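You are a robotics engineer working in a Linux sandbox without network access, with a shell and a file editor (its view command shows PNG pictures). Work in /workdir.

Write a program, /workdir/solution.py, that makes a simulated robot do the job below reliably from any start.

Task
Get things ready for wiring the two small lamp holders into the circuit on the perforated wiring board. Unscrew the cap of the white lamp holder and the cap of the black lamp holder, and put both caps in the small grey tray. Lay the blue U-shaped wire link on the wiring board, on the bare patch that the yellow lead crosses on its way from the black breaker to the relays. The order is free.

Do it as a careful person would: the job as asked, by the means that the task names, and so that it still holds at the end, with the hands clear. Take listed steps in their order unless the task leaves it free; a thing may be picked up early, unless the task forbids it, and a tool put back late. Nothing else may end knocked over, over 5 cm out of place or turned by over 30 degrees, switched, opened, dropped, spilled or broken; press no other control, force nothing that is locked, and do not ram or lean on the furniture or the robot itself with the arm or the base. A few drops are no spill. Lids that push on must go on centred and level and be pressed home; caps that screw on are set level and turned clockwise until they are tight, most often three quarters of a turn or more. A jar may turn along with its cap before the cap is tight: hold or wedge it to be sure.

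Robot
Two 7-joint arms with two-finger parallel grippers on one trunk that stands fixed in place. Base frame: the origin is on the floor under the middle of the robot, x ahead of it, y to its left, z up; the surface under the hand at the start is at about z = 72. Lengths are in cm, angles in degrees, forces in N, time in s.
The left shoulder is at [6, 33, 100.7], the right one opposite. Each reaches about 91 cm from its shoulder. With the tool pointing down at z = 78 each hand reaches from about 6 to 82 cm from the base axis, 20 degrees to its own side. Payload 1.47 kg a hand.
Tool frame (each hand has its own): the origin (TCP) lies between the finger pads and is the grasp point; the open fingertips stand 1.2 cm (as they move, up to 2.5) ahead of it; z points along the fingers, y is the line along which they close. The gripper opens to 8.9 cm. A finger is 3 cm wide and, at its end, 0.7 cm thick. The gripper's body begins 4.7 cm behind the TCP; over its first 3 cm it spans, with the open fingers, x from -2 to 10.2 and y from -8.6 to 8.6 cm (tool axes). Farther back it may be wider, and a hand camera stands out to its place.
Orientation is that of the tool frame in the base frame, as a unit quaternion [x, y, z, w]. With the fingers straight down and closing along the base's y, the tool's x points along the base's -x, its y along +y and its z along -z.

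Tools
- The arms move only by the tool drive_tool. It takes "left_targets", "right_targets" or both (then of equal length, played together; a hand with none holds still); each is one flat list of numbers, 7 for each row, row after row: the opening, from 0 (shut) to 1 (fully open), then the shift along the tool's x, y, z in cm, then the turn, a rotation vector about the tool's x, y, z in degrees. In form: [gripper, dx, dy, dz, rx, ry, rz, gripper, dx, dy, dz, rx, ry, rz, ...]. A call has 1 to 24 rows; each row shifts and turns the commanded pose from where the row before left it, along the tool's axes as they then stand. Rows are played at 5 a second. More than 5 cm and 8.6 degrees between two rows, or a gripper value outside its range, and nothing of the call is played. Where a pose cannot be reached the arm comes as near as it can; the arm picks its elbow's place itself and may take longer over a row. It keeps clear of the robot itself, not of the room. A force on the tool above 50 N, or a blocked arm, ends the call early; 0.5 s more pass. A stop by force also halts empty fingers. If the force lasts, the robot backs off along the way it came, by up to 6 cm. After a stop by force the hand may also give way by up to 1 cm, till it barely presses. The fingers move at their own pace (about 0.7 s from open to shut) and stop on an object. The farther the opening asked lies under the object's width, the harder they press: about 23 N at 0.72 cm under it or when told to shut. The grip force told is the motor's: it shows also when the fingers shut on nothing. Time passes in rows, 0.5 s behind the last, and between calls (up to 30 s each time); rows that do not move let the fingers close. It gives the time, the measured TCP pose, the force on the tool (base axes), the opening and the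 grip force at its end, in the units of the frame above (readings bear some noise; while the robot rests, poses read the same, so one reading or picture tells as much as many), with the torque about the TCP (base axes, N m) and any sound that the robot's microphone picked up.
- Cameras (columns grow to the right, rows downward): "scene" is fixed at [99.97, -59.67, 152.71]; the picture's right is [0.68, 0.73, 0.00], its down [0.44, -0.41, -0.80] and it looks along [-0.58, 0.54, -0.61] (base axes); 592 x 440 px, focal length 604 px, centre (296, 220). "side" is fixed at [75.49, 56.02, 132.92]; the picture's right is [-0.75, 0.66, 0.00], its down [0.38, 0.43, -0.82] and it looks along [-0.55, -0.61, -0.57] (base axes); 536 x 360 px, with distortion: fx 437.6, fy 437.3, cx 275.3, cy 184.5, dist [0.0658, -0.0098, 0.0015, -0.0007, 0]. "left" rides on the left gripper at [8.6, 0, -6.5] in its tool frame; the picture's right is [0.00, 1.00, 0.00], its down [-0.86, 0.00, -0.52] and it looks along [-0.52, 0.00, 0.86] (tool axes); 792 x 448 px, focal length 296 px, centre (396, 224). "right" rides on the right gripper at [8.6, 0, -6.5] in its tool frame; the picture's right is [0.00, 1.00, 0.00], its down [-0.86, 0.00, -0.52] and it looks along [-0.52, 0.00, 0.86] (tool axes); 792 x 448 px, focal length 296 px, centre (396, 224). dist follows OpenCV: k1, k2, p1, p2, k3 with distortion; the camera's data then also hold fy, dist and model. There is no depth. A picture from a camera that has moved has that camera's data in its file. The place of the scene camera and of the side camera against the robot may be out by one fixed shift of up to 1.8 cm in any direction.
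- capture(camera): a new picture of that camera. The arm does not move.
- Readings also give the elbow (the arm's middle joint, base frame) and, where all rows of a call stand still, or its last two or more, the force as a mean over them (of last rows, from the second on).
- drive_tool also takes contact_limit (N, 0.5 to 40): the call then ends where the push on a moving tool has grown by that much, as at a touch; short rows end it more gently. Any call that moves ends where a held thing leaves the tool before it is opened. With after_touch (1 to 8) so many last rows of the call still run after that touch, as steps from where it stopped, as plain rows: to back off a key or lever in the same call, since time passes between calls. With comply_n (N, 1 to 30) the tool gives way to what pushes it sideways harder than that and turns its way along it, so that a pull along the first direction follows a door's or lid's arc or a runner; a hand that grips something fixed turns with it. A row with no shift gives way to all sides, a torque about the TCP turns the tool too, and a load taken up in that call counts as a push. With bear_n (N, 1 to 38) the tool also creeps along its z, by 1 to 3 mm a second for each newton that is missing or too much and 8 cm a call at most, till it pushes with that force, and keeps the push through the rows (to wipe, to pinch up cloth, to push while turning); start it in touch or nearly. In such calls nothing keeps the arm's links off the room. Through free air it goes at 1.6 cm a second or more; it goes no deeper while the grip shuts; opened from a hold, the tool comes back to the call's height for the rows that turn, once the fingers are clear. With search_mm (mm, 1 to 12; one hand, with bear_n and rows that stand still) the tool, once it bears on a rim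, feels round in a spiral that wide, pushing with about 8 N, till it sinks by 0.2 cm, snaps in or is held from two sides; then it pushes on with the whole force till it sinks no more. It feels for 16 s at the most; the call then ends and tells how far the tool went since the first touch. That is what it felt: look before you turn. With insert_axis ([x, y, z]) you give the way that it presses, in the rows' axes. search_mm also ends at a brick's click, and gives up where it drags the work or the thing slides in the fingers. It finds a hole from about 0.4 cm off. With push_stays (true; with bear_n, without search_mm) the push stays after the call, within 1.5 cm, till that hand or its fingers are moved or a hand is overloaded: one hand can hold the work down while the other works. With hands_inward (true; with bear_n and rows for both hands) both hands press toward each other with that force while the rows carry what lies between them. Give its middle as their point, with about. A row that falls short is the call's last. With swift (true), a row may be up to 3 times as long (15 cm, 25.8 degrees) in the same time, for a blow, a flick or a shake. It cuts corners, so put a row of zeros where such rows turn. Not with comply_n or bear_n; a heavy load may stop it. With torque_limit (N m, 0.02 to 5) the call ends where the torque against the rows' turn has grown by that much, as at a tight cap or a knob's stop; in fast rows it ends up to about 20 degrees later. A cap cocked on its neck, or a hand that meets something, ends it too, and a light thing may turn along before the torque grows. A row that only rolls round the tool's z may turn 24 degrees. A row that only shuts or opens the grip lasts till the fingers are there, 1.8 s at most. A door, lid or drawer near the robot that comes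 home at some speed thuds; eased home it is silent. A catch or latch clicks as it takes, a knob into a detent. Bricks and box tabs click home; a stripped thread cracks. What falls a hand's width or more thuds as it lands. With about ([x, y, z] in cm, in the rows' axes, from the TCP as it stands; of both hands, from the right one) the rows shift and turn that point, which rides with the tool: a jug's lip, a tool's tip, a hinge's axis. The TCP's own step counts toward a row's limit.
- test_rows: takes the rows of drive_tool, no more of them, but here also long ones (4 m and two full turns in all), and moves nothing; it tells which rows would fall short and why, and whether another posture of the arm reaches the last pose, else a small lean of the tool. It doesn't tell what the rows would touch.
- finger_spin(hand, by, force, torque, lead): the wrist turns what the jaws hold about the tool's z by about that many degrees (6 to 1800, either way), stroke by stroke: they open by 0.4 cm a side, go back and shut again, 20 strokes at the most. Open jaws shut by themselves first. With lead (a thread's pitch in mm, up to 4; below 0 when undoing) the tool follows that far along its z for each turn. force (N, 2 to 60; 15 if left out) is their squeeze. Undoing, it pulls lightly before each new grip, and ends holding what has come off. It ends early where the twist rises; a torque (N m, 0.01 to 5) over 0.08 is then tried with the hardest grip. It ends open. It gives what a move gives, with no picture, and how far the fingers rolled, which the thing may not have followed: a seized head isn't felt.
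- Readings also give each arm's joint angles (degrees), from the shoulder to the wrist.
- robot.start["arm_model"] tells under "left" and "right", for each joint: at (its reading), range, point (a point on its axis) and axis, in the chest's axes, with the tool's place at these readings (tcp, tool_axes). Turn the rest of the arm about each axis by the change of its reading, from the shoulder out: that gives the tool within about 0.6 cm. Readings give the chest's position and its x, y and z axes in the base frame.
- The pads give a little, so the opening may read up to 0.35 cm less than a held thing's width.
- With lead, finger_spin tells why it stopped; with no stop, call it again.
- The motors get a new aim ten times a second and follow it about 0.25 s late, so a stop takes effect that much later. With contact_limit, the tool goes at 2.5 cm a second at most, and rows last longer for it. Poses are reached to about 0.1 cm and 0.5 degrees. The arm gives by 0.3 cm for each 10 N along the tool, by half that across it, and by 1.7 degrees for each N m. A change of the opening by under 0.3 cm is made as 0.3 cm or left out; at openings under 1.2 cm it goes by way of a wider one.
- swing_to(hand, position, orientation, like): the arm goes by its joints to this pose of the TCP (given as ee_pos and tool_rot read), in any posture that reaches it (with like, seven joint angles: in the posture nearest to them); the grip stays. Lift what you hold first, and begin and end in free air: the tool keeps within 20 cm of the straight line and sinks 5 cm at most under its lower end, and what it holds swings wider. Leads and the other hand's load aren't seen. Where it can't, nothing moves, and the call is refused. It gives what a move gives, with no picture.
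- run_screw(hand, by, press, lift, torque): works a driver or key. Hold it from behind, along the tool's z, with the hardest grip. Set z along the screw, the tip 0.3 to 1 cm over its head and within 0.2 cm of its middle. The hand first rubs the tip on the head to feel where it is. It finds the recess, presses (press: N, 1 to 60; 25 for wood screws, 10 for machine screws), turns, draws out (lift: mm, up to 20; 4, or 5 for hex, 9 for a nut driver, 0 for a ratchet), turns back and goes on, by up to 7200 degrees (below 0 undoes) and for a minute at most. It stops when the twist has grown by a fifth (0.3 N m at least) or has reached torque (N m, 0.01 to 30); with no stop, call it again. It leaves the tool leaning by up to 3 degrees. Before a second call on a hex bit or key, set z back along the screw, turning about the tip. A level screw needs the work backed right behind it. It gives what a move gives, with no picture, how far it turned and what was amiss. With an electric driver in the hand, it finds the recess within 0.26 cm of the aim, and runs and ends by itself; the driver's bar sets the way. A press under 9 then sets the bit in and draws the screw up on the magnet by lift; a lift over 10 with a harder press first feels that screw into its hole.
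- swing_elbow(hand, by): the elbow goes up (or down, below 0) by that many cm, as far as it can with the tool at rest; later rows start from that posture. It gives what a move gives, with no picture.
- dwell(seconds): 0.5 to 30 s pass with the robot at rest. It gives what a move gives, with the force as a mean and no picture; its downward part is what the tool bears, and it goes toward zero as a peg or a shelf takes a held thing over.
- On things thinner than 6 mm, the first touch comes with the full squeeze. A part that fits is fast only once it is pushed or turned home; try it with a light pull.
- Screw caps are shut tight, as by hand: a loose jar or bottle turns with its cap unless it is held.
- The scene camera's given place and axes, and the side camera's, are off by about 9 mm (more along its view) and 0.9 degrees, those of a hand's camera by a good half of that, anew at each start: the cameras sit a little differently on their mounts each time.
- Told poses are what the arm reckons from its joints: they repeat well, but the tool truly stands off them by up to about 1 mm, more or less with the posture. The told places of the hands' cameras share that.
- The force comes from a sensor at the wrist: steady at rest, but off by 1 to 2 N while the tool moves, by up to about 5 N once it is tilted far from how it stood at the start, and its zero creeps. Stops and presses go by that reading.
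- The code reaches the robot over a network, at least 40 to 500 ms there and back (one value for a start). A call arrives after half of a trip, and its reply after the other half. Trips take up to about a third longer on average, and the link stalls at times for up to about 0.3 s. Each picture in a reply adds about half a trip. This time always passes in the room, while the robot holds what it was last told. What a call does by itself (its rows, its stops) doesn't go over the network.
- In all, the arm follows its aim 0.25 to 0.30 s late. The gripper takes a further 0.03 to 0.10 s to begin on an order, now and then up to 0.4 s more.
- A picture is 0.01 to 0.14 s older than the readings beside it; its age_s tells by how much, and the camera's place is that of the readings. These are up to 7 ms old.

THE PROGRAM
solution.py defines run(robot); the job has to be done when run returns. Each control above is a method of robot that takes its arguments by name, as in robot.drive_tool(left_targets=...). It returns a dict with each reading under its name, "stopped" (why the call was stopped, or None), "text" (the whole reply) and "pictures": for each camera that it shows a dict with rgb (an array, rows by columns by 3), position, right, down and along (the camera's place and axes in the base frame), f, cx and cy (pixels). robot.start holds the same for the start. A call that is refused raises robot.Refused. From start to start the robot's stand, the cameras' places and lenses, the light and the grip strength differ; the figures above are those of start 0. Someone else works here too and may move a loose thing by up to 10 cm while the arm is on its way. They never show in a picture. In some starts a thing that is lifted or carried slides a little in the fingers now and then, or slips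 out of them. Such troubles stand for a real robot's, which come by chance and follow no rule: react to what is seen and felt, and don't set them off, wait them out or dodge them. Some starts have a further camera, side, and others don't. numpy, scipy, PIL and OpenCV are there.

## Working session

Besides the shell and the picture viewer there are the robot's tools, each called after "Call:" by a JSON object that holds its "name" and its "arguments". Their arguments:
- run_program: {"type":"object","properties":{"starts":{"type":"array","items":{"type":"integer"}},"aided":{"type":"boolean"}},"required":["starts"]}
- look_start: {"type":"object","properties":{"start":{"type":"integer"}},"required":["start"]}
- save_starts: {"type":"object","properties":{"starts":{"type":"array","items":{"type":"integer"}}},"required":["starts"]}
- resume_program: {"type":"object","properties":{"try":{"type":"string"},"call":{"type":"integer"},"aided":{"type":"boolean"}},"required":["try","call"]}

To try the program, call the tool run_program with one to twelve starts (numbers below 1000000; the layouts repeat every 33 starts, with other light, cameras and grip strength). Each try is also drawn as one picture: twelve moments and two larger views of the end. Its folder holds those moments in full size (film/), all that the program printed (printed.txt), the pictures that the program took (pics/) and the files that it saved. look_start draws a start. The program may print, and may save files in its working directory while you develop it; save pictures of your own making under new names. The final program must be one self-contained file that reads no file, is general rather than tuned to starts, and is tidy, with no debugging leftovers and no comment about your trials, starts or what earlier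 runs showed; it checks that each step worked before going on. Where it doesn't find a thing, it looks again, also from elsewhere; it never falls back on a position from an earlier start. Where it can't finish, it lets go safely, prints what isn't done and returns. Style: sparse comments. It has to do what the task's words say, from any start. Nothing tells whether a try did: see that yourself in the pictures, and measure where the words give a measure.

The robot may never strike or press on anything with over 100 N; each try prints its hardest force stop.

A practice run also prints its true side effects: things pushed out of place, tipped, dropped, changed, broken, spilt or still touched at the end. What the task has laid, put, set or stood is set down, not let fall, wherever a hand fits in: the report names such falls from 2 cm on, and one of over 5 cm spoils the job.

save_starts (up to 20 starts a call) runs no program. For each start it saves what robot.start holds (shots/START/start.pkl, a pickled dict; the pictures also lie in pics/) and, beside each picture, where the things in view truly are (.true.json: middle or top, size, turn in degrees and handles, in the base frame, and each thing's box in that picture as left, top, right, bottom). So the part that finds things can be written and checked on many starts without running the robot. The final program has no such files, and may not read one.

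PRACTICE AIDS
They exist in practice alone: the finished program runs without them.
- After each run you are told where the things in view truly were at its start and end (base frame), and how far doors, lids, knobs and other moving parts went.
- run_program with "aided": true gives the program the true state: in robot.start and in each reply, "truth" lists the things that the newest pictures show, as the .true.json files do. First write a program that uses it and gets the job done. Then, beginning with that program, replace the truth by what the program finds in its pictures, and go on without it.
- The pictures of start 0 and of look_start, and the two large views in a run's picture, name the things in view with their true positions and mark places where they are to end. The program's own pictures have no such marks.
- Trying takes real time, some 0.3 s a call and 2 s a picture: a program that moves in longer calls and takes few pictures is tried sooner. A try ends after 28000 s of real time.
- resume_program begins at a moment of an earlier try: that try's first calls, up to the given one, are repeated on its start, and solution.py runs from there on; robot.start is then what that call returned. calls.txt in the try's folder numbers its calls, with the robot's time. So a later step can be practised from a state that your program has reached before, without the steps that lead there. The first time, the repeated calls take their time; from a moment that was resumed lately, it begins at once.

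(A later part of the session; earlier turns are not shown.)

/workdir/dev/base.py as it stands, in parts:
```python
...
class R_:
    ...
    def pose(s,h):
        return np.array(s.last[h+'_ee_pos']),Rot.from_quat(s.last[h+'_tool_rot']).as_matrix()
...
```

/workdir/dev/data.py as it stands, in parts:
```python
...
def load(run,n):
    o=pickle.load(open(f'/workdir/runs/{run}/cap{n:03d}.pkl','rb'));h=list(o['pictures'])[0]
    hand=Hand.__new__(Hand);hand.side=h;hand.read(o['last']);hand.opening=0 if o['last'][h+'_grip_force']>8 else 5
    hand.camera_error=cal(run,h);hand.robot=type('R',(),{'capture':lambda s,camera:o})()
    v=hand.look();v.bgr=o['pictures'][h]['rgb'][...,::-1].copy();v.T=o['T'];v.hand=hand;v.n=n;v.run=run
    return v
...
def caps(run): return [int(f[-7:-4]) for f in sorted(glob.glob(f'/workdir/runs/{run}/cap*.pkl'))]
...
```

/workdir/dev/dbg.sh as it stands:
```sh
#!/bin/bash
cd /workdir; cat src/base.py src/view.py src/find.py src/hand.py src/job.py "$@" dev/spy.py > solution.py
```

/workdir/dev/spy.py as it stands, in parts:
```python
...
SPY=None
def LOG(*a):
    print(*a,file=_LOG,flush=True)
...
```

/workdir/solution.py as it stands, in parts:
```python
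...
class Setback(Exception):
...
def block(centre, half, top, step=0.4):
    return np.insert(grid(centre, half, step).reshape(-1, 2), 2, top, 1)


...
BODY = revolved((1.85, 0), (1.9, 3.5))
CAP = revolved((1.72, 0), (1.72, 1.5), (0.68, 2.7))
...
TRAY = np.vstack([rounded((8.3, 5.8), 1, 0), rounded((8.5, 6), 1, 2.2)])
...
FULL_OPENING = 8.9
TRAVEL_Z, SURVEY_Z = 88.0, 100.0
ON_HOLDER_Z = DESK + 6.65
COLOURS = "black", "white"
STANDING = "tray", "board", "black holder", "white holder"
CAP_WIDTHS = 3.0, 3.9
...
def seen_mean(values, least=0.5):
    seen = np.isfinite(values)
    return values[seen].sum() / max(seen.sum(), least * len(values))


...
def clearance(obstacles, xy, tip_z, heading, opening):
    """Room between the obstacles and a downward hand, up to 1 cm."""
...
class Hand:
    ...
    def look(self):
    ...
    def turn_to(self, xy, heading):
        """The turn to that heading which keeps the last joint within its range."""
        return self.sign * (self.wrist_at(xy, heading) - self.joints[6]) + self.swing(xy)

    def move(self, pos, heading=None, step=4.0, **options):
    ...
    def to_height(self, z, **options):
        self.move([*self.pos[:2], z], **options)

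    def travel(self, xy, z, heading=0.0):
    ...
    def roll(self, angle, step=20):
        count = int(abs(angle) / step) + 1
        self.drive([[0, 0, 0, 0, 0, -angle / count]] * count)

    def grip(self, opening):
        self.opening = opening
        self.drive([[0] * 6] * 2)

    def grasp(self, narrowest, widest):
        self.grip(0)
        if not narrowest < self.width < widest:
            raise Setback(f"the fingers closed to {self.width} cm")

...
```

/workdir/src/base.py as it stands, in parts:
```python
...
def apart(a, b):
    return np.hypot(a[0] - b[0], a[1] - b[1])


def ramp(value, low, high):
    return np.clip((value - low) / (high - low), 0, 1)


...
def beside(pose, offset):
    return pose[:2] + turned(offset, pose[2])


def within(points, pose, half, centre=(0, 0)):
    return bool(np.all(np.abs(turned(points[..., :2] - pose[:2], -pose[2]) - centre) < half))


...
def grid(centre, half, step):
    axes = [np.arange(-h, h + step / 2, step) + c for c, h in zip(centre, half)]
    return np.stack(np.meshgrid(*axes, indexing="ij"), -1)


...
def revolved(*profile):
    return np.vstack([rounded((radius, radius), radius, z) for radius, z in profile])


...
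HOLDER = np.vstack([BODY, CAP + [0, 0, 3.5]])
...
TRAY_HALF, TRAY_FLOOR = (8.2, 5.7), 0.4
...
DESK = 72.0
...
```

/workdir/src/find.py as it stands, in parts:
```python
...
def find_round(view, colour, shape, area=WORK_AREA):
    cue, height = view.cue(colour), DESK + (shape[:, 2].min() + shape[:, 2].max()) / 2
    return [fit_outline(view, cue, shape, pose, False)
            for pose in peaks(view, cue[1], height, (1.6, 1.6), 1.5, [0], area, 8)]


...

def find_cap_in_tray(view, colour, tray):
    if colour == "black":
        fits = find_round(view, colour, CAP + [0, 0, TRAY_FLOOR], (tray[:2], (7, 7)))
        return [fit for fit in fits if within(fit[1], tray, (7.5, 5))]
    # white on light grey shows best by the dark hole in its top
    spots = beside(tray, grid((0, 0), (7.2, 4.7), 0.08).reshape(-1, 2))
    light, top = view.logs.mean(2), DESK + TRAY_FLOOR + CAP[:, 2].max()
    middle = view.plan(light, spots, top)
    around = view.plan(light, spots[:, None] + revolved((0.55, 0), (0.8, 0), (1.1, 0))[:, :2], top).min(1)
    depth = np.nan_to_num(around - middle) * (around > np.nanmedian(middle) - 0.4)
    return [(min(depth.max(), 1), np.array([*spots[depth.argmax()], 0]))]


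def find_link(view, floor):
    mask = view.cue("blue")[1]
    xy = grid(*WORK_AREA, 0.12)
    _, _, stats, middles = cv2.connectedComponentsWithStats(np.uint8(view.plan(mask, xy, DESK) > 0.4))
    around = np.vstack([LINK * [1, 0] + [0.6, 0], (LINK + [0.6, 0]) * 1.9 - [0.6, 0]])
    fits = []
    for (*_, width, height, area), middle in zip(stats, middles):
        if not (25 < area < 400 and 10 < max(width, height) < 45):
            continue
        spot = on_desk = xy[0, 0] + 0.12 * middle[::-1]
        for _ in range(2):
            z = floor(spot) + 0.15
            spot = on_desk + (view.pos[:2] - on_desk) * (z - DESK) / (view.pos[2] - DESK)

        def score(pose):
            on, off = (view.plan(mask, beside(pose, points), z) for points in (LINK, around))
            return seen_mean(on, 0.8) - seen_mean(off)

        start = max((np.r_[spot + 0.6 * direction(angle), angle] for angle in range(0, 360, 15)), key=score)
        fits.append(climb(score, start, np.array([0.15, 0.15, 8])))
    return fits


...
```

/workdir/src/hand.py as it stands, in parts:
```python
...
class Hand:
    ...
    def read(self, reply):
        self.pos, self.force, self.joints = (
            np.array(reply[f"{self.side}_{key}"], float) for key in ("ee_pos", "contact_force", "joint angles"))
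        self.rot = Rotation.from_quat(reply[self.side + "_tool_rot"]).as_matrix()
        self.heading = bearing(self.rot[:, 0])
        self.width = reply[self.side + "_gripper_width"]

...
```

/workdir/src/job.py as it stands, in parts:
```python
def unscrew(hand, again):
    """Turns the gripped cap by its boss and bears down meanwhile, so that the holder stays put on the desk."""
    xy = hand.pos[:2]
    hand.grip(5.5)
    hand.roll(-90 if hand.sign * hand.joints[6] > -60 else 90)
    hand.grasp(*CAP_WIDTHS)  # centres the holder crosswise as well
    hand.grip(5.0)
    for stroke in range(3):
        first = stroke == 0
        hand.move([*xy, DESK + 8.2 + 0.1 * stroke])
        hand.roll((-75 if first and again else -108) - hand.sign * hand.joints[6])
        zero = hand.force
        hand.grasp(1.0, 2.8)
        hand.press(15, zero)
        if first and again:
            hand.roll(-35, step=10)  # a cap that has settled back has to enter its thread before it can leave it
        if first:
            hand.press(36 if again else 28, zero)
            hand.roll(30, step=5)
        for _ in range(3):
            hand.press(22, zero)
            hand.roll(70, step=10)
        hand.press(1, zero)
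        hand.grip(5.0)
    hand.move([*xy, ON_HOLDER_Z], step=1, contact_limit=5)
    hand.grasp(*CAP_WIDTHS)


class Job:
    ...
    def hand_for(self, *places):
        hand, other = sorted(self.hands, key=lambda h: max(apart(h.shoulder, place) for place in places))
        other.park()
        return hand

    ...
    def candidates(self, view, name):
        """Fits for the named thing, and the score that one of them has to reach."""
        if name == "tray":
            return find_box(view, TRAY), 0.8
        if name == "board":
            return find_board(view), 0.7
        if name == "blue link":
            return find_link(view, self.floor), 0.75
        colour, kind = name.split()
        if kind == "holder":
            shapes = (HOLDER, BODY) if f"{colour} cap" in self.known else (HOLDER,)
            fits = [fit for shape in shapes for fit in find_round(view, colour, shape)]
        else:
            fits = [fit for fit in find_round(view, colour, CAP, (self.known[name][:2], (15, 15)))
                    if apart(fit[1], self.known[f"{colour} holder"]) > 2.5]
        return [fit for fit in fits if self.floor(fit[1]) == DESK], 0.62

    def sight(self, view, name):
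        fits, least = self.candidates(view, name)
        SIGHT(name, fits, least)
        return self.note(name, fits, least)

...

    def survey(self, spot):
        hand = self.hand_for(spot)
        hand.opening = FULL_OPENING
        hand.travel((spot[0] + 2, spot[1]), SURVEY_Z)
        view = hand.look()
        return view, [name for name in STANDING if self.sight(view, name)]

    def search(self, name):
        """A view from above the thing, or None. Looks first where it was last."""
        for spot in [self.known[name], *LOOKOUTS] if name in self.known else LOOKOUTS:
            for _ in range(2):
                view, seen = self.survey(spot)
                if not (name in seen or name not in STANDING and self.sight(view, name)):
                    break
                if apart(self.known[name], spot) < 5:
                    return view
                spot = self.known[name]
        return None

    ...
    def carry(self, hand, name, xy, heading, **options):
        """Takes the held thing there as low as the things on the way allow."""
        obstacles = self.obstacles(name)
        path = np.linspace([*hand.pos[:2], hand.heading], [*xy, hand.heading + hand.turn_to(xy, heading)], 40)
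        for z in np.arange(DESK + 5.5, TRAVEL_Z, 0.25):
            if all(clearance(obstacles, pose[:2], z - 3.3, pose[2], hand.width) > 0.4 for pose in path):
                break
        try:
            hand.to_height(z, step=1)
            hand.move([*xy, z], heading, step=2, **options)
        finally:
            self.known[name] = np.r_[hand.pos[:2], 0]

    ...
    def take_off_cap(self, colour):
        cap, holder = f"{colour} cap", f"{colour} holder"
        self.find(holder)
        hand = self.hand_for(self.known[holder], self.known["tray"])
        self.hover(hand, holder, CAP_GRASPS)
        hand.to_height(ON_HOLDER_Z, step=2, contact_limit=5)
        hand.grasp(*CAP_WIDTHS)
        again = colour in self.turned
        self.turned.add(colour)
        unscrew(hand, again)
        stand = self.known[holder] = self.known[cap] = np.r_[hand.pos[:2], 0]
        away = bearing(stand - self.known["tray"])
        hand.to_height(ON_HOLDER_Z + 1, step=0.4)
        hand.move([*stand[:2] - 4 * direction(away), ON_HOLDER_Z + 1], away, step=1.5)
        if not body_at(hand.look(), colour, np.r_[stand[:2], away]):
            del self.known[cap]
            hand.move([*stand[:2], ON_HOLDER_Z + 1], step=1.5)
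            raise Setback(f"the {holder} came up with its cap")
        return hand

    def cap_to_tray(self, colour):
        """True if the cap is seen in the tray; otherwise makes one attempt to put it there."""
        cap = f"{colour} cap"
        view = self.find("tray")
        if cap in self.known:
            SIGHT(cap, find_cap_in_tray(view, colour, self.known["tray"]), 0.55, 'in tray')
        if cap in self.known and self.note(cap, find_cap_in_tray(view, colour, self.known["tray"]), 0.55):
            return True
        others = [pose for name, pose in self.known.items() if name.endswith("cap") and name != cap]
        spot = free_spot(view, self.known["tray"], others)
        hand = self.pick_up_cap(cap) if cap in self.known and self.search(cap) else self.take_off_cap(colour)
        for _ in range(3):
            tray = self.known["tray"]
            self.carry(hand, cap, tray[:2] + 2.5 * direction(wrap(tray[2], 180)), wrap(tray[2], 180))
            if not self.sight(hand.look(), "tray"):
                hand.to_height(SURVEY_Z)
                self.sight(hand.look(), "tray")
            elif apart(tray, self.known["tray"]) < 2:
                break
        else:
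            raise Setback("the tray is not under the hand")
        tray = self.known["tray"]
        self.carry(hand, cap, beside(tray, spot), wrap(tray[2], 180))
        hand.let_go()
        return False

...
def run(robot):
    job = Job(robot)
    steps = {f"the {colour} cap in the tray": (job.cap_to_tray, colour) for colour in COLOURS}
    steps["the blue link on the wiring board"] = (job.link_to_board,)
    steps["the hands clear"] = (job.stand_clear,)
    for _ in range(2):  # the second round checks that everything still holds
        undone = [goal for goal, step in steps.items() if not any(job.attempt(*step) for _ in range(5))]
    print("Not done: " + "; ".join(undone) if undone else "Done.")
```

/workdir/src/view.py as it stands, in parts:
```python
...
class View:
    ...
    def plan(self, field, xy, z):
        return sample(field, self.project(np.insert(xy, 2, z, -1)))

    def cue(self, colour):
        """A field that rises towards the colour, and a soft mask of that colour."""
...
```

View /workdir/viz/a.png

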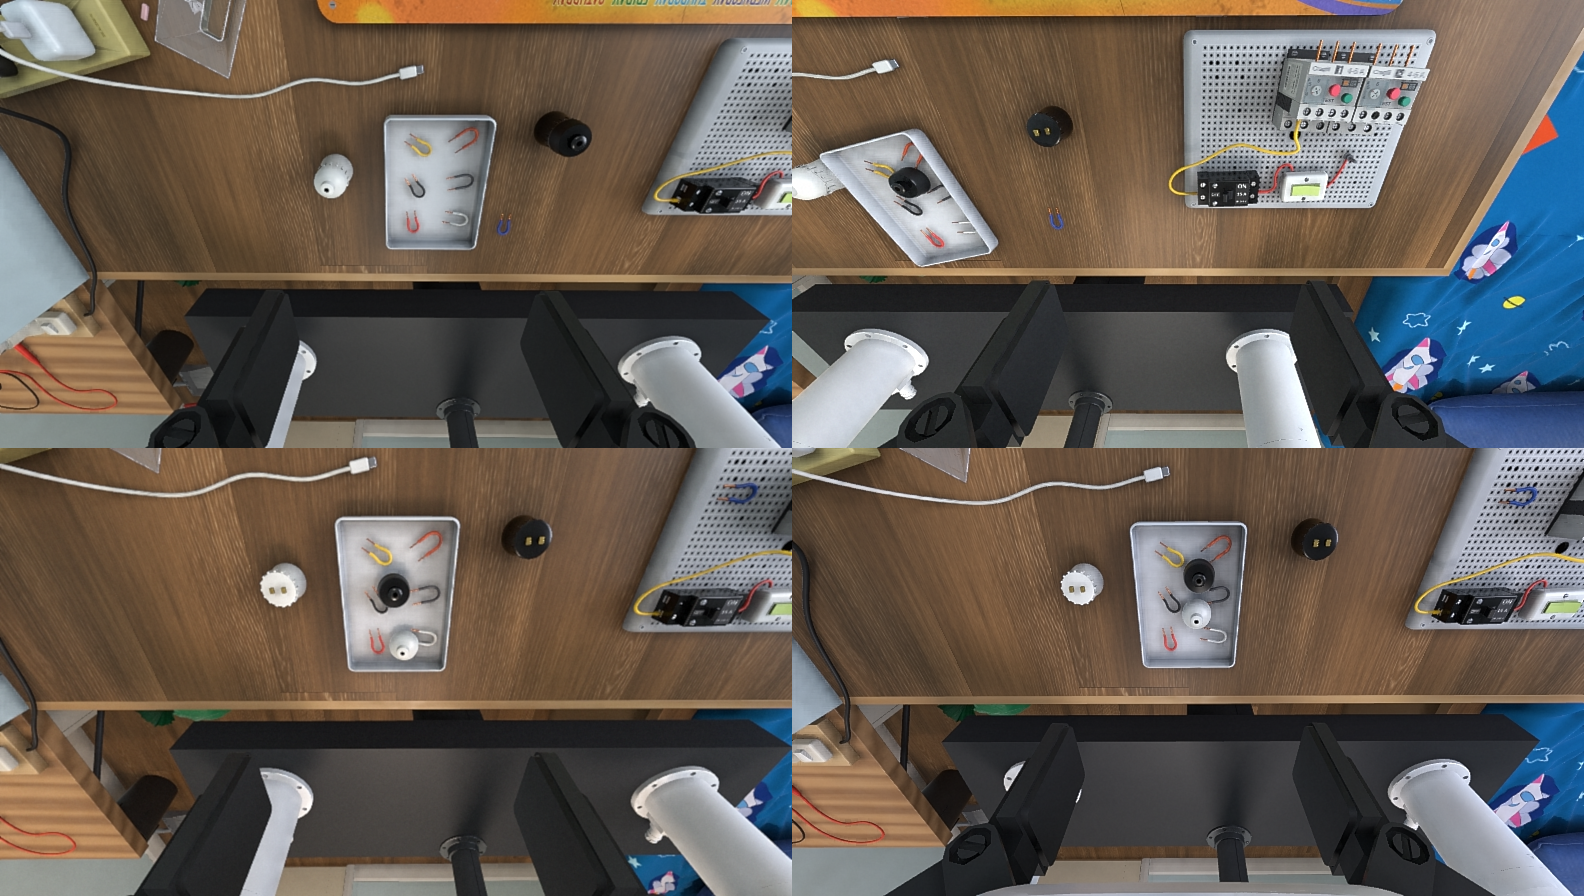

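```bash
cd /workdir && cat > dev/w2.py <<'E'
exec(open('/workdir/dev/data.py').read())
def top_hole(view, spots, z):
    light = view.logs.mean(2)
    middle = view.plan(light, spots, z)
    around = view.plan(light, spots[:, None] + revolved((0.55, 0), (0.8, 0), (1.1, 0))[:, :2], z).min(1)
    depth = np.nan_to_num(around - middle)
    return depth.max(), spots[depth.argmax()]
from multiprocessing import Pool
def one(a):
    run,n=a;v=load(run,n);out=[]
    if 'white lamp holder' not in v.T: return out
    c=v.T['white lamp holder']['centre'];cap=v.T.get('white holder cap',{}).get('centre',[0,0,0])
    capped=apart(c,cap)<0.5
    for s,p in find_round(v,'white',HOLDER):
        if s<0.3: continue
        d,_=top_hole(v,grid(p[:2],(0.6,0.6),0.08).reshape(-1,2),DESK+6.2)
        out.append((run,n,'true' if apart(p,c)<1.5 and capped else 'bare' if apart(p,c)<2 else 'false',round(s,2),round(d,2),round(apart(p,v.pos),0),np.round(p[:2],1).tolist()))
    return out
J=[(f'015_start{s}',n) for s in(0,11,12,13,14,15,16,17) for n in caps(f'015_start{s}')]
with Pool(8) as P: R=[r for o in P.map(one,J) for r in o]
for k in('true','bare','false'):
    a=[r for r in R if r[2]==k];a.sort(key=lambda r:r[3]+min(r[4],1))
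    print(k,len(a));[print('  ',r) for r in (a[:22] if k=='true' else a[-8:])]
E
nproc; time python3 dev/w2.py
```

```text
2
true 142
   ('015_start13', 258, 'true', np.float64(0.48), np.float32(-0.23), np.float64(30.0), [39.2, 23.5])
   ('015_start13', 258, 'true', np.float64(0.48), np.float32(-0.23), np.float64(30.0), [39.2, 23.5])
   ('015_start13', 330, 'true', np.float64(0.5), np.float32(-0.24), np.float64(29.0), [39.2, 23.6])
   ('015_start13', 330, 'true', np.float64(0.5), np.float32(-0.24), np.float64(29.0), [39.2, 23.6])
   ('015_start13', 276, 'true', np.float64(0.5), np.float32(-0.17), np.float64(30.0), [39.2, 23.5])
   ('015_start13', 276, 'true', np.float64(0.5), np.float32(-0.17), np.float64(30.0), [39.2, 23.5])
   ('015_start13', 81, 'true', np.float64(0.35), np.float32(0.0), np.float64(19.0), [38.9, 23.8])
   ('015_start13', 81, 'true', np.float64(0.36), np.float32(0.0), np.float64(20.0), [38.6, 24.3])
   ('015_start13', 115, 'true', np.float64(0.4), np.float32(0.0), np.float64(47.0), [38.8, 24.8])
   ('015_start13', 196, 'true', np.float64(0.47), np.float32(0.0), np.float64(31.0), [39.2, 23.5])
   ('015_start13', 196, 'true', np.float64(0.47), np.float32(0.0), np.float64(31.0), [39.2, 23.5])
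   ('015_start13', 165, 'true', np.float64(0.48), np.float32(0.0), np.float64(31.0), [39.2, 23.5])
   ('015_start13', 165, 'true', np.float64(0.48), np.float32(0.0), np.float64(31.0), [39.2, 23.5])
   ('015_start13', 178, 'true', np.float64(0.48), np.float32(0.0), np.float64(31.0), [39.2, 23.5])
   ('015_start13', 294, 'true', np.float64(0.48), np.float32(0.0), np.float64(30.0), [39.2, 23.5])
   ('015_start13', 294, 'true', np.float64(0.48), np.float32(0.0), np.float64(30.0), [39.2, 23.5])
   ('015_start13', 312, 'true', np.float64(0.48), np.float32(0.0), np.float64(29.0), [39.2, 23.5])
   ('015_start13', 312, 'true', np.float64(0.49), np.float32(0.0), np.float64(29.0), [39.2, 23.5])
   ('015_start13', 134, 'true', np.float64(0.51), np.float32(0.02), np.float64(24.0), [39.3, 23.4])
   ('015_start0', 76, 'true', np.float64(0.69), np.float32(0.0), np.float64(15.0), [40.2, 30.0])
   ('015_start11', 77, 'true', np.float64(0.7), np.float32(0.0), np.float64(15.0), [40.0, 24.9])
   ('015_start0', 76, 'true', np.float64(0.71), np.float32(0.0), np.float64(15.0), [40.2, 30.0])
bare 106
   ('015_start17', 315, 'bare', np.float64(0.92), np.float32(0.11), np.float64(14.0), [40.2, 24.9])
   ('015_start12', 265, 'bare', np.float64(0.96), np.float32(0.07), np.float64(14.0), [41.1, 29.7])
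   ('015_start17', 333, 'bare', np.float64(0.98), np.float32(0.05), np.float64(9.0), [40.1, 25.5])
   ('015_start16', 187, 'bare', np.float64(0.93), np.float32(0.1), np.float64(14.0), [40.8, 19.6])
   ('015_start16', 191, 'bare', np.float64(0.96), np.float32(0.08), np.float64(14.0), [40.9, 19.8])
   ('015_start17', 425, 'bare', np.float64(0.93), np.float32(0.12), np.float64(14.0), [40.2, 24.9])
   ('015_start17', 388, 'bare', np.float64(0.97), np.float32(0.1), np.float64(9.0), [40.1, 25.5])
   ('015_start17', 275, 'bare', np.float64(0.98), np.float32(0.14), np.float64(9.0), [40.2, 25.4])
false 101
   ('015_start13', 330, 'false', np.float64(0.8), np.float32(0.05), np.float64(10.0), [52.5, 39.9])
   ('015_start13', 165, 'false', np.float64(0.79), np.float32(0.07), np.float64(11.0), [53.2, 41.8])
   ('015_start13', 258, 'false', np.float64(0.8), np.float32(0.07), np.float64(10.0), [52.4, 40.8])
   ('015_start13', 312, 'false', np.float64(0.79), np.float32(0.09), np.float64(10.0), [52.4, 40.1])
   ('015_start13', 152, 'false', np.float64(0.85), np.float32(0.04), np.float64(12.0), [53.1, 41.5])
   ('015_start13', 152, 'false', np.float64(0.85), np.float32(0.04), np.float64(12.0), [53.1, 41.5])
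   ('015_start13', 196, 'false', np.float64(0.8), np.float32(0.09), np.float64(11.0), [52.3, 41.1])
   ('015_start13', 196, 'false', np.float64(0.8), np.float32(0.09), np.float64(11.0), [52.3, 41.1])
real	0m25.219s
user	0m46.324s
sys	0m2.698s
```

```bash
cd /workdir && cat >> dev/w2.py <<'E'
print()
T=[r for r in R if r[2]=='true']
for lo,hi in((0,6),(6,10),(10,14),(14,20),(20,30),(30,60)):
    a=np.array([r[3:5] for r in T if lo<=r[5]<hi])
    if len(a): print(lo,hi,len(a),'outline',np.percentile(a[:,0],[0,25,50]).round(2),'hole',np.percentile(a[:,1],[0,25,50]).round(2))
print(sorted([(float(r[4]),float(r[3]),r[6]) for r in R if r[2]=='false'])[-8:])
print(sorted([(float(r[4]),float(r[3]),r[6]) for r in R if r[2]=='bare'])[-5:])
print([(r[0],r[1],float(r[3]),float(r[4]),float(r[5])) for r in T if r[5]<14 and r[4]<0.8])
E
python3 dev/w2.py | tail -10
```

```text
   ('015_start13', 196, 'false', np.float64(0.8), np.float32(0.09), np.float64(11.0), [52.3, 41.1])

6 10 16 outline [0.96 0.97 0.98] hole [2.01 2.08 2.09]
10 14 26 outline [0.37 0.52 0.53] hole [0.96 1.61 1.76]
14 20 54 outline [0.35 0.77 1.  ] hole [0.   0.95 1.15]
20 30 28 outline [0.36 0.51 0.99] hole [-0.24  0.    0.26]
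30 60 18 outline [0.4  0.48 0.48] hole [-0.23  0.    0.  ]
[(0.15000000596046448, 0.6, [58.1, -33.5]), (0.15000000596046448, 0.64, [58.1, -33.4]), (0.17000000178813934, 0.62, [58.0, -28.7]), (0.18000000715255737, 0.62, [58.2, -23.7]), (0.1899999976158142, 0.31, [52.2, -12.9]), (0.1899999976158142, 0.65, [58.4, -28.6]), (0.20999999344348907, 0.31, [51.4, -30.8]), (0.2199999988079071, 0.62, [58.2, -23.6])]
[(0.10000000149011612, 0.97, [40.1, 25.5]), (0.10999999940395355, 0.75, [40.1, 24.9]), (0.10999999940395355, 0.92, [40.2, 24.9]), (0.11999999731779099, 0.93, [40.2, 24.9]), (0.14000000059604645, 0.98, [40.2, 25.4])]
[]
```

```bash
cd /workdir && grep "black holder" runs/015_start*/log.txt | awk -F'|' '{split($3,a," "); if (a[2]>0.47) print}' | head -20; echo; cat > dev/w3.py <<'E'
exec(open('/workdir/dev/data.py').read())
from multiprocessing import Pool
def one(a):
    run,n=a;v=load(run,n);out=[]
    if 'grey link tray' not in v.T or v.hand.holding: return out
    t=v.T['grey link tray'];tray=np.r_[t['centre'][:2],t['yaw']]
    if apart(tray,v.hand.pos)>6: return out
    cap=v.T['black holder cap']['centre']
    spots=beside(tray,grid((0,0),(7.2,4.7),0.2).reshape(-1,2))
    disc=revolved((0.4,0),(0.9,0),(1.4,0))[:,:2]
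    share=np.nan_to_num(v.plan(v.cue('black')[1],spots[:,None]+disc,DESK+TRAY_FLOOR+1.3)).mean(1)
    light=v.logs.mean(2)
    floor=np.nanmedian(v.plan(light,spots,DESK+TRAY_FLOOR))
    dark=np.nan_to_num(ramp(floor-v.plan(light,spots[:,None]+disc,DESK+TRAY_FLOOR+1.3),0.5,0.9)).mean(1)
    return [(run,n,within(np.array(cap),tray,(8,6)),round(float(share.max()),2),round(float(dark.max()),2),round(apart(spots[dark.argmax()],cap),1))]
J=[(f'015_start{s}',n) for s in(0,11,12,13,14,15,16,17) for n in caps(f'015_start{s}')]
with Pool(2) as P: R=[r for o in P.map(one,J) for r in o]
for k in(True,False):
    a=np.array([r[3:] for r in R if r[2]==k]);print(k,len(a),a.min(0),np.median(a,0),a.max(0))
E
python3 dev/w3.py
```

```text
runs/015_start0/log.txt:SIGHT 191 | black holder  | 0.89 0.54 0.62 | [ 0.16 -0.32] [45.7  3.4  0. ]
runs/015_start0/log.txt:SIGHT 201 | black holder  | 0.9 0.56 0.62 | [ 0.14 -0.26] [45.6  3.7  0. ]
runs/015_start0/log.txt:SIGHT 226 | black holder  | 0.9 0.52 0.62 | [ 0.14 -0.35] [45.7  3.4  0. ]
runs/015_start0/log.txt:SIGHT 245 | black holder  | 0.9 0.49 0.62 | [ 0.14 -0.4 ] [45.6  3.3  0. ]
runs/015_start11/log.txt:SIGHT 203 | black holder  | 0.88 0.55 0.62 | [ 0.26 -0.31] [45.6 -1.3  0. ]
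runs/015_start11/log.txt:SIGHT 232 | black holder  | 0.89 0.54 0.62 | [ 0.24 -0.33] [45.6 -1.3  0. ]
runs/015_start11/log.txt:SIGHT 236 | black holder  | 0.89 0.6 0.62 | [ 0.34 -0.27] [45.9 -0.9  0. ]
runs/015_start11/log.txt:SIGHT 251 | black holder  | 0.88 0.53 0.62 | [ 0.25 -0.32] [45.6 -1.3  0. ]
runs/015_start11/log.txt:SIGHT 255 | black holder  | 0.88 0.59 0.62 | [ 0.31 -0.27] [45.9 -0.9  0. ]
runs/015_start12/log.txt:SIGHT 199 | black holder  | 0.91 0.54 0.62 | [-0.33 -0.47] [45.1  3.3  0. ]
runs/015_start12/log.txt:SIGHT 273 | black holder  | 0.91 0.53 0.62 | [-0.28 -0.38] [45.1  3.4  0. ]
runs/015_start13/log.txt:SIGHT 110 | black holder  | 0.79 0.48 0.62 | [ 0.09 -0.1 ] [ 37.7 -24.8   0. ]
runs/015_start13/log.txt:SIGHT 134 | black holder  | 0.9 0.54 0.62 | [ 0.1  -0.04] [45.9 -3.6  0. ]
runs/015_start13/log.txt:SIGHT 345 | black holder  | 0.92 0.55 0.62 | [ 0.02 -0.11] [45.4 -6.5  0. ]
runs/015_start15/log.txt:SIGHT 194 | black holder  | 0.88 0.51 0.62 | [ 0.08 -0.52] [45.4  3.1  0. ]
runs/015_start15/log.txt:SIGHT 219 | black holder  | 0.88 0.48 0.62 | [ 0.1  -0.62] [45.5  2.9  0. ]
runs/015_start15/log.txt:SIGHT 238 | black holder  | 0.88 0.52 0.62 | [ 0.11 -0.61] [45.5  2.9  0. ]
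runs/015_start15/log.txt:SIGHT 242 | black holder  | 0.9 0.56 0.62 | [ 0.27 -0.54] [45.9  3.5  0. ]
runs/015_start16/log.txt:SIGHT 191 | black holder  | 0.83 0.5 0.62 | [0.29 0.19] [ 38.1 -24.3   0. ]
runs/015_start16/log.txt:SIGHT 200 | black holder  | 0.9 0.55 0.62 | [ 0.29 -0.4 ] [45.7 -6.9  0. ]

True 58 [0.88 0.96 0.1 ] [0.92 0.98 0.5 ] [0.97 1.   0.9 ]
False 5 [0.01 0.22 8.3 ] [ 0.04  0.32 15.9 ] [ 0.07  0.35 16.4 ]
```

```bash
cd /workdir && python3 - <<'E'
import re
def sub(path, old, new):
    s=open(path).read(); assert s.count(old)==1,(path,old,s.count(old)); open(path,'w').write(s.replace(old,new))
s=open('src/find.py').read()
a=s.index('def find_cap_in_tray'); b=s.index('def find_link')
s=s[:a]+'''def find_hole(view, spots, z):
    """The clearest dark hole with a bright rim, as in the top of the white cap."""
    light = view.logs.mean(2)
    middle = view.plan(light, spots, z)
    around = view.plan(light, spots[:, None] + revolved((0.55, 0), (0.8, 0), (1.1, 0))[:, :2], z).min(1)
    depth = np.nan_to_num(around - middle) * (around > seen_mean(middle) - 0.4)
    return np.clip(depth.max(), 0, 1), np.r_[spots[depth.argmax()], 0]


def find_holder(view, colour):
    fits = find_round(view, colour, HOLDER)
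    if colour == "black":
        return fits
    near, top = block((0, 0), (0.8, 0.8), 0, 0.08)[:, :2], DESK + HOLDER[:, 2].max()
    return [((score + find_hole(view, pose[:2] + near, top)[0]) / 2, pose) for score, pose in fits]


def find_cap_in_tray(view, colour, tray):
    spots = beside(tray, block((0, 0), (7.2, 4.7), 0, 0.08)[:, :2])
    if colour == "white":
        return [find_hole(view, spots, DESK + TRAY_FLOOR + CAP[:, 2].max())]
    discs = spots[:, None] + revolved((0.4, 0), (0.9, 0), (1.4, 0))[:, :2]
    share = np.nan_to_num(view.plan(view.cue(colour)[1], discs, DESK + TRAY_FLOOR + 1.3)).mean(1)
    return [(share.max(), np.r_[spots[share.argmax()], 0])]


'''+s[b:]
open('src/find.py','w').write(s)

sub('src/job.py','''    xy = hand.pos[:2]
    hand.grip(5.5)
    hand.roll(-90 if hand.sign * hand.joints[6] > -60 else 90)
    hand.grasp(*CAP_WIDTHS)  # centres the holder crosswise as well
    hand.grip(5.0)
''','''    xy = hand.pos[:2]
    hand.grip(5.0)
''')
sub('src/job.py','''            return find_link(view, self.floor), 0.75
        colour, kind = name.split()
        if kind == "holder":
            shapes = (HOLDER, BODY) if f"{colour} cap" in self.known else (HOLDER,)
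            fits = [fit for shape in shapes for fit in find_round(view, colour, shape)]
        else:
            fits = [fit for fit in find_round(view, colour, CAP, (self.known[name][:2], (15, 15)))
                    if apart(fit[1], self.known[f"{colour} holder"]) > 2.5]
        return [fit for fit in fits if self.floor(fit[1]) == DESK], 0.62
''','''            return find_link(view, self.floor), 0.7
        colour, kind = name.split()
        if kind == "holder":
            fits = find_holder(view, colour)
        else:
            fits = find_round(view, colour, CAP, (self.known[name][:2], (15, 15)))
        if f"{colour} cap" in self.known:  # a loose cap and its holder look alike, so their places tell them apart
            fits = [fit for fit in fits if (apart(fit[1], self.known[f"{colour} holder"]) < 2.5) == (kind == "holder")]
        return [fit for fit in fits if self.floor(fit[1]) == DESK], 0.66
''')
sub('src/job.py','''        """Takes the held thing there as low as the things on the way allow."""
        obstacles = self.obstacles(name)
        path = np.linspace([*hand.pos[:2], hand.heading], [*xy, hand.heading + hand.turn_to(xy, heading)], 40)
        for z in np.arange(DESK + 5.5, TRAVEL_Z, 0.25):
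            if all(clearance(obstacles, pose[:2], z - 3.3, pose[2], hand.width) > 0.4 for pose in path):
                break
''','''        """Takes the held thing there, rising no more than the things on the way call for."""
        obstacles = self.obstacles(name)
        path = np.linspace([*hand.pos[:2], hand.heading], [*xy, hand.heading + hand.turn_to(xy, heading)], 40)
        hang = 4.2 if name.endswith("cap") else 3.3  # with room for it to slide in the fingers
        z = max(hand.pos[2], DESK + TRAY[:, 2].max() + hang)
        while z < TRAVEL_Z and min(clearance(obstacles, p[:2], z - hang, p[2], hand.width) for p in path) < 0.4:
            z += 0.25
''')
sub('src/job.py','''        hand.to_height(ON_HOLDER_Z, step=2, contact_limit=5)
        hand.grasp(*CAP_WIDTHS)
        again''','''        first = self.known[holder]
        hand.roll(-160 if hand.sign * hand.joints[6] > 0 else 160)  # opposite looks cancel the camera's error
        if not self.sight(hand.look(), holder) or apart(first, self.known[holder]) > 1.5:
            raise Setback(f"the {holder} is no longer where it was")
        hand.move([*(first + self.known[holder])[:2] / 2, ON_HOLDER_Z], step=2, contact_limit=5)
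        hand.grasp(*CAP_WIDTHS)
        again''')
sub('src/job.py','''        view = self.find("tray")
        if cap in self.known:
''','''        self.find("tray")
        hand = self.hand_for(self.known["tray"])
        hand.travel(self.known["tray"][:2] - (2, 0), TRAVEL_Z)
        view = hand.look()
        self.sight(view, "tray")
        if cap in self.known:
''')
sub('src/job.py','''                hand.to_height(SURVEY_Z)
                self.sight(hand.look(), "tray")
''','''                low = hand.pos[2]
                hand.to_height(SURVEY_Z)
                self.sight(hand.look(), "tray")
                hand.to_height(low, contact_limit=5)
''')
sub('src/job.py','''    steps = {f"the {colour} cap in the tray": (job.cap_to_tray, colour) for colour in COLOURS}
    steps["the blue link on the wiring board"] = (job.link_to_board,)
    steps["the hands clear"] = (job.stand_clear,)
''','''    steps = {"the blue link on the wiring board": (job.link_to_board,),
             "the black cap in the tray": (job.cap_to_tray, "black"),
             "the white cap in the tray": (job.cap_to_tray, "white"),
             "the hands clear": (job.stand_clear,)}
''')
# search/find no longer need to hand back a view
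sub('src/job.py','''        """A view from above the thing, or None. Looks first where it was last."""''','''        """Whether the thing was seen from right above. Looks first where it was last."""''')
sub('src/job.py','''                    return view
                spot = self.known[name]
        return None

    def find(self, name):
        view = self.search(name)
        if view is None:
            raise Setback(f"the {name} is not in sight")
        return view
''','''                    return True
                spot = self.known[name]
        return False

    def find(self, name):
        if not self.search(name):
            raise Setback(f"the {name} is not in sight")
''')
sub('src/job.py','''    def survey(self, spot):
        hand = self.hand_for(spot)
        hand.opening = FULL_OPENING
        hand.travel((spot[0] + 2, spot[1]), SURVEY_Z)
        view = hand.look()
        return view, [name for name in STANDING if self.sight(view, name)]
''','''    def survey(self, spot, wanted):
        hand = self.hand_for(spot)
        hand.opening = FULL_OPENING
        hand.travel((spot[0] + 2, spot[1]), SURVEY_Z)
        view = hand.look()
        return {name: self.sight(view, name) for name in dict.fromkeys([*STANDING, wanted])}[wanted]
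''')
sub('src/job.py','''                view, seen = self.survey(spot)
                if not (name in seen or name not in STANDING and self.sight(view, name)):
''','''                if not self.survey(spot, name):
''')
E
cat >> dev/spy.py <<'E'
_unscrew=unscrew
def unscrew(hand,again):
    for k in('black lamp holder','white lamp holder'):
        if k in SPY.T and apart(SPY.T[k]['centre'],hand.pos)<2: LOG('AXIS',k,hand.side,hand.pos[:2]-SPY.T[k]['centre'][:2])
    _unscrew(hand,again)
E
dev/dbg.sh; python3 -c "import ast;ast.parse(open('solution.py').read())"
```

```text
(no output)
```

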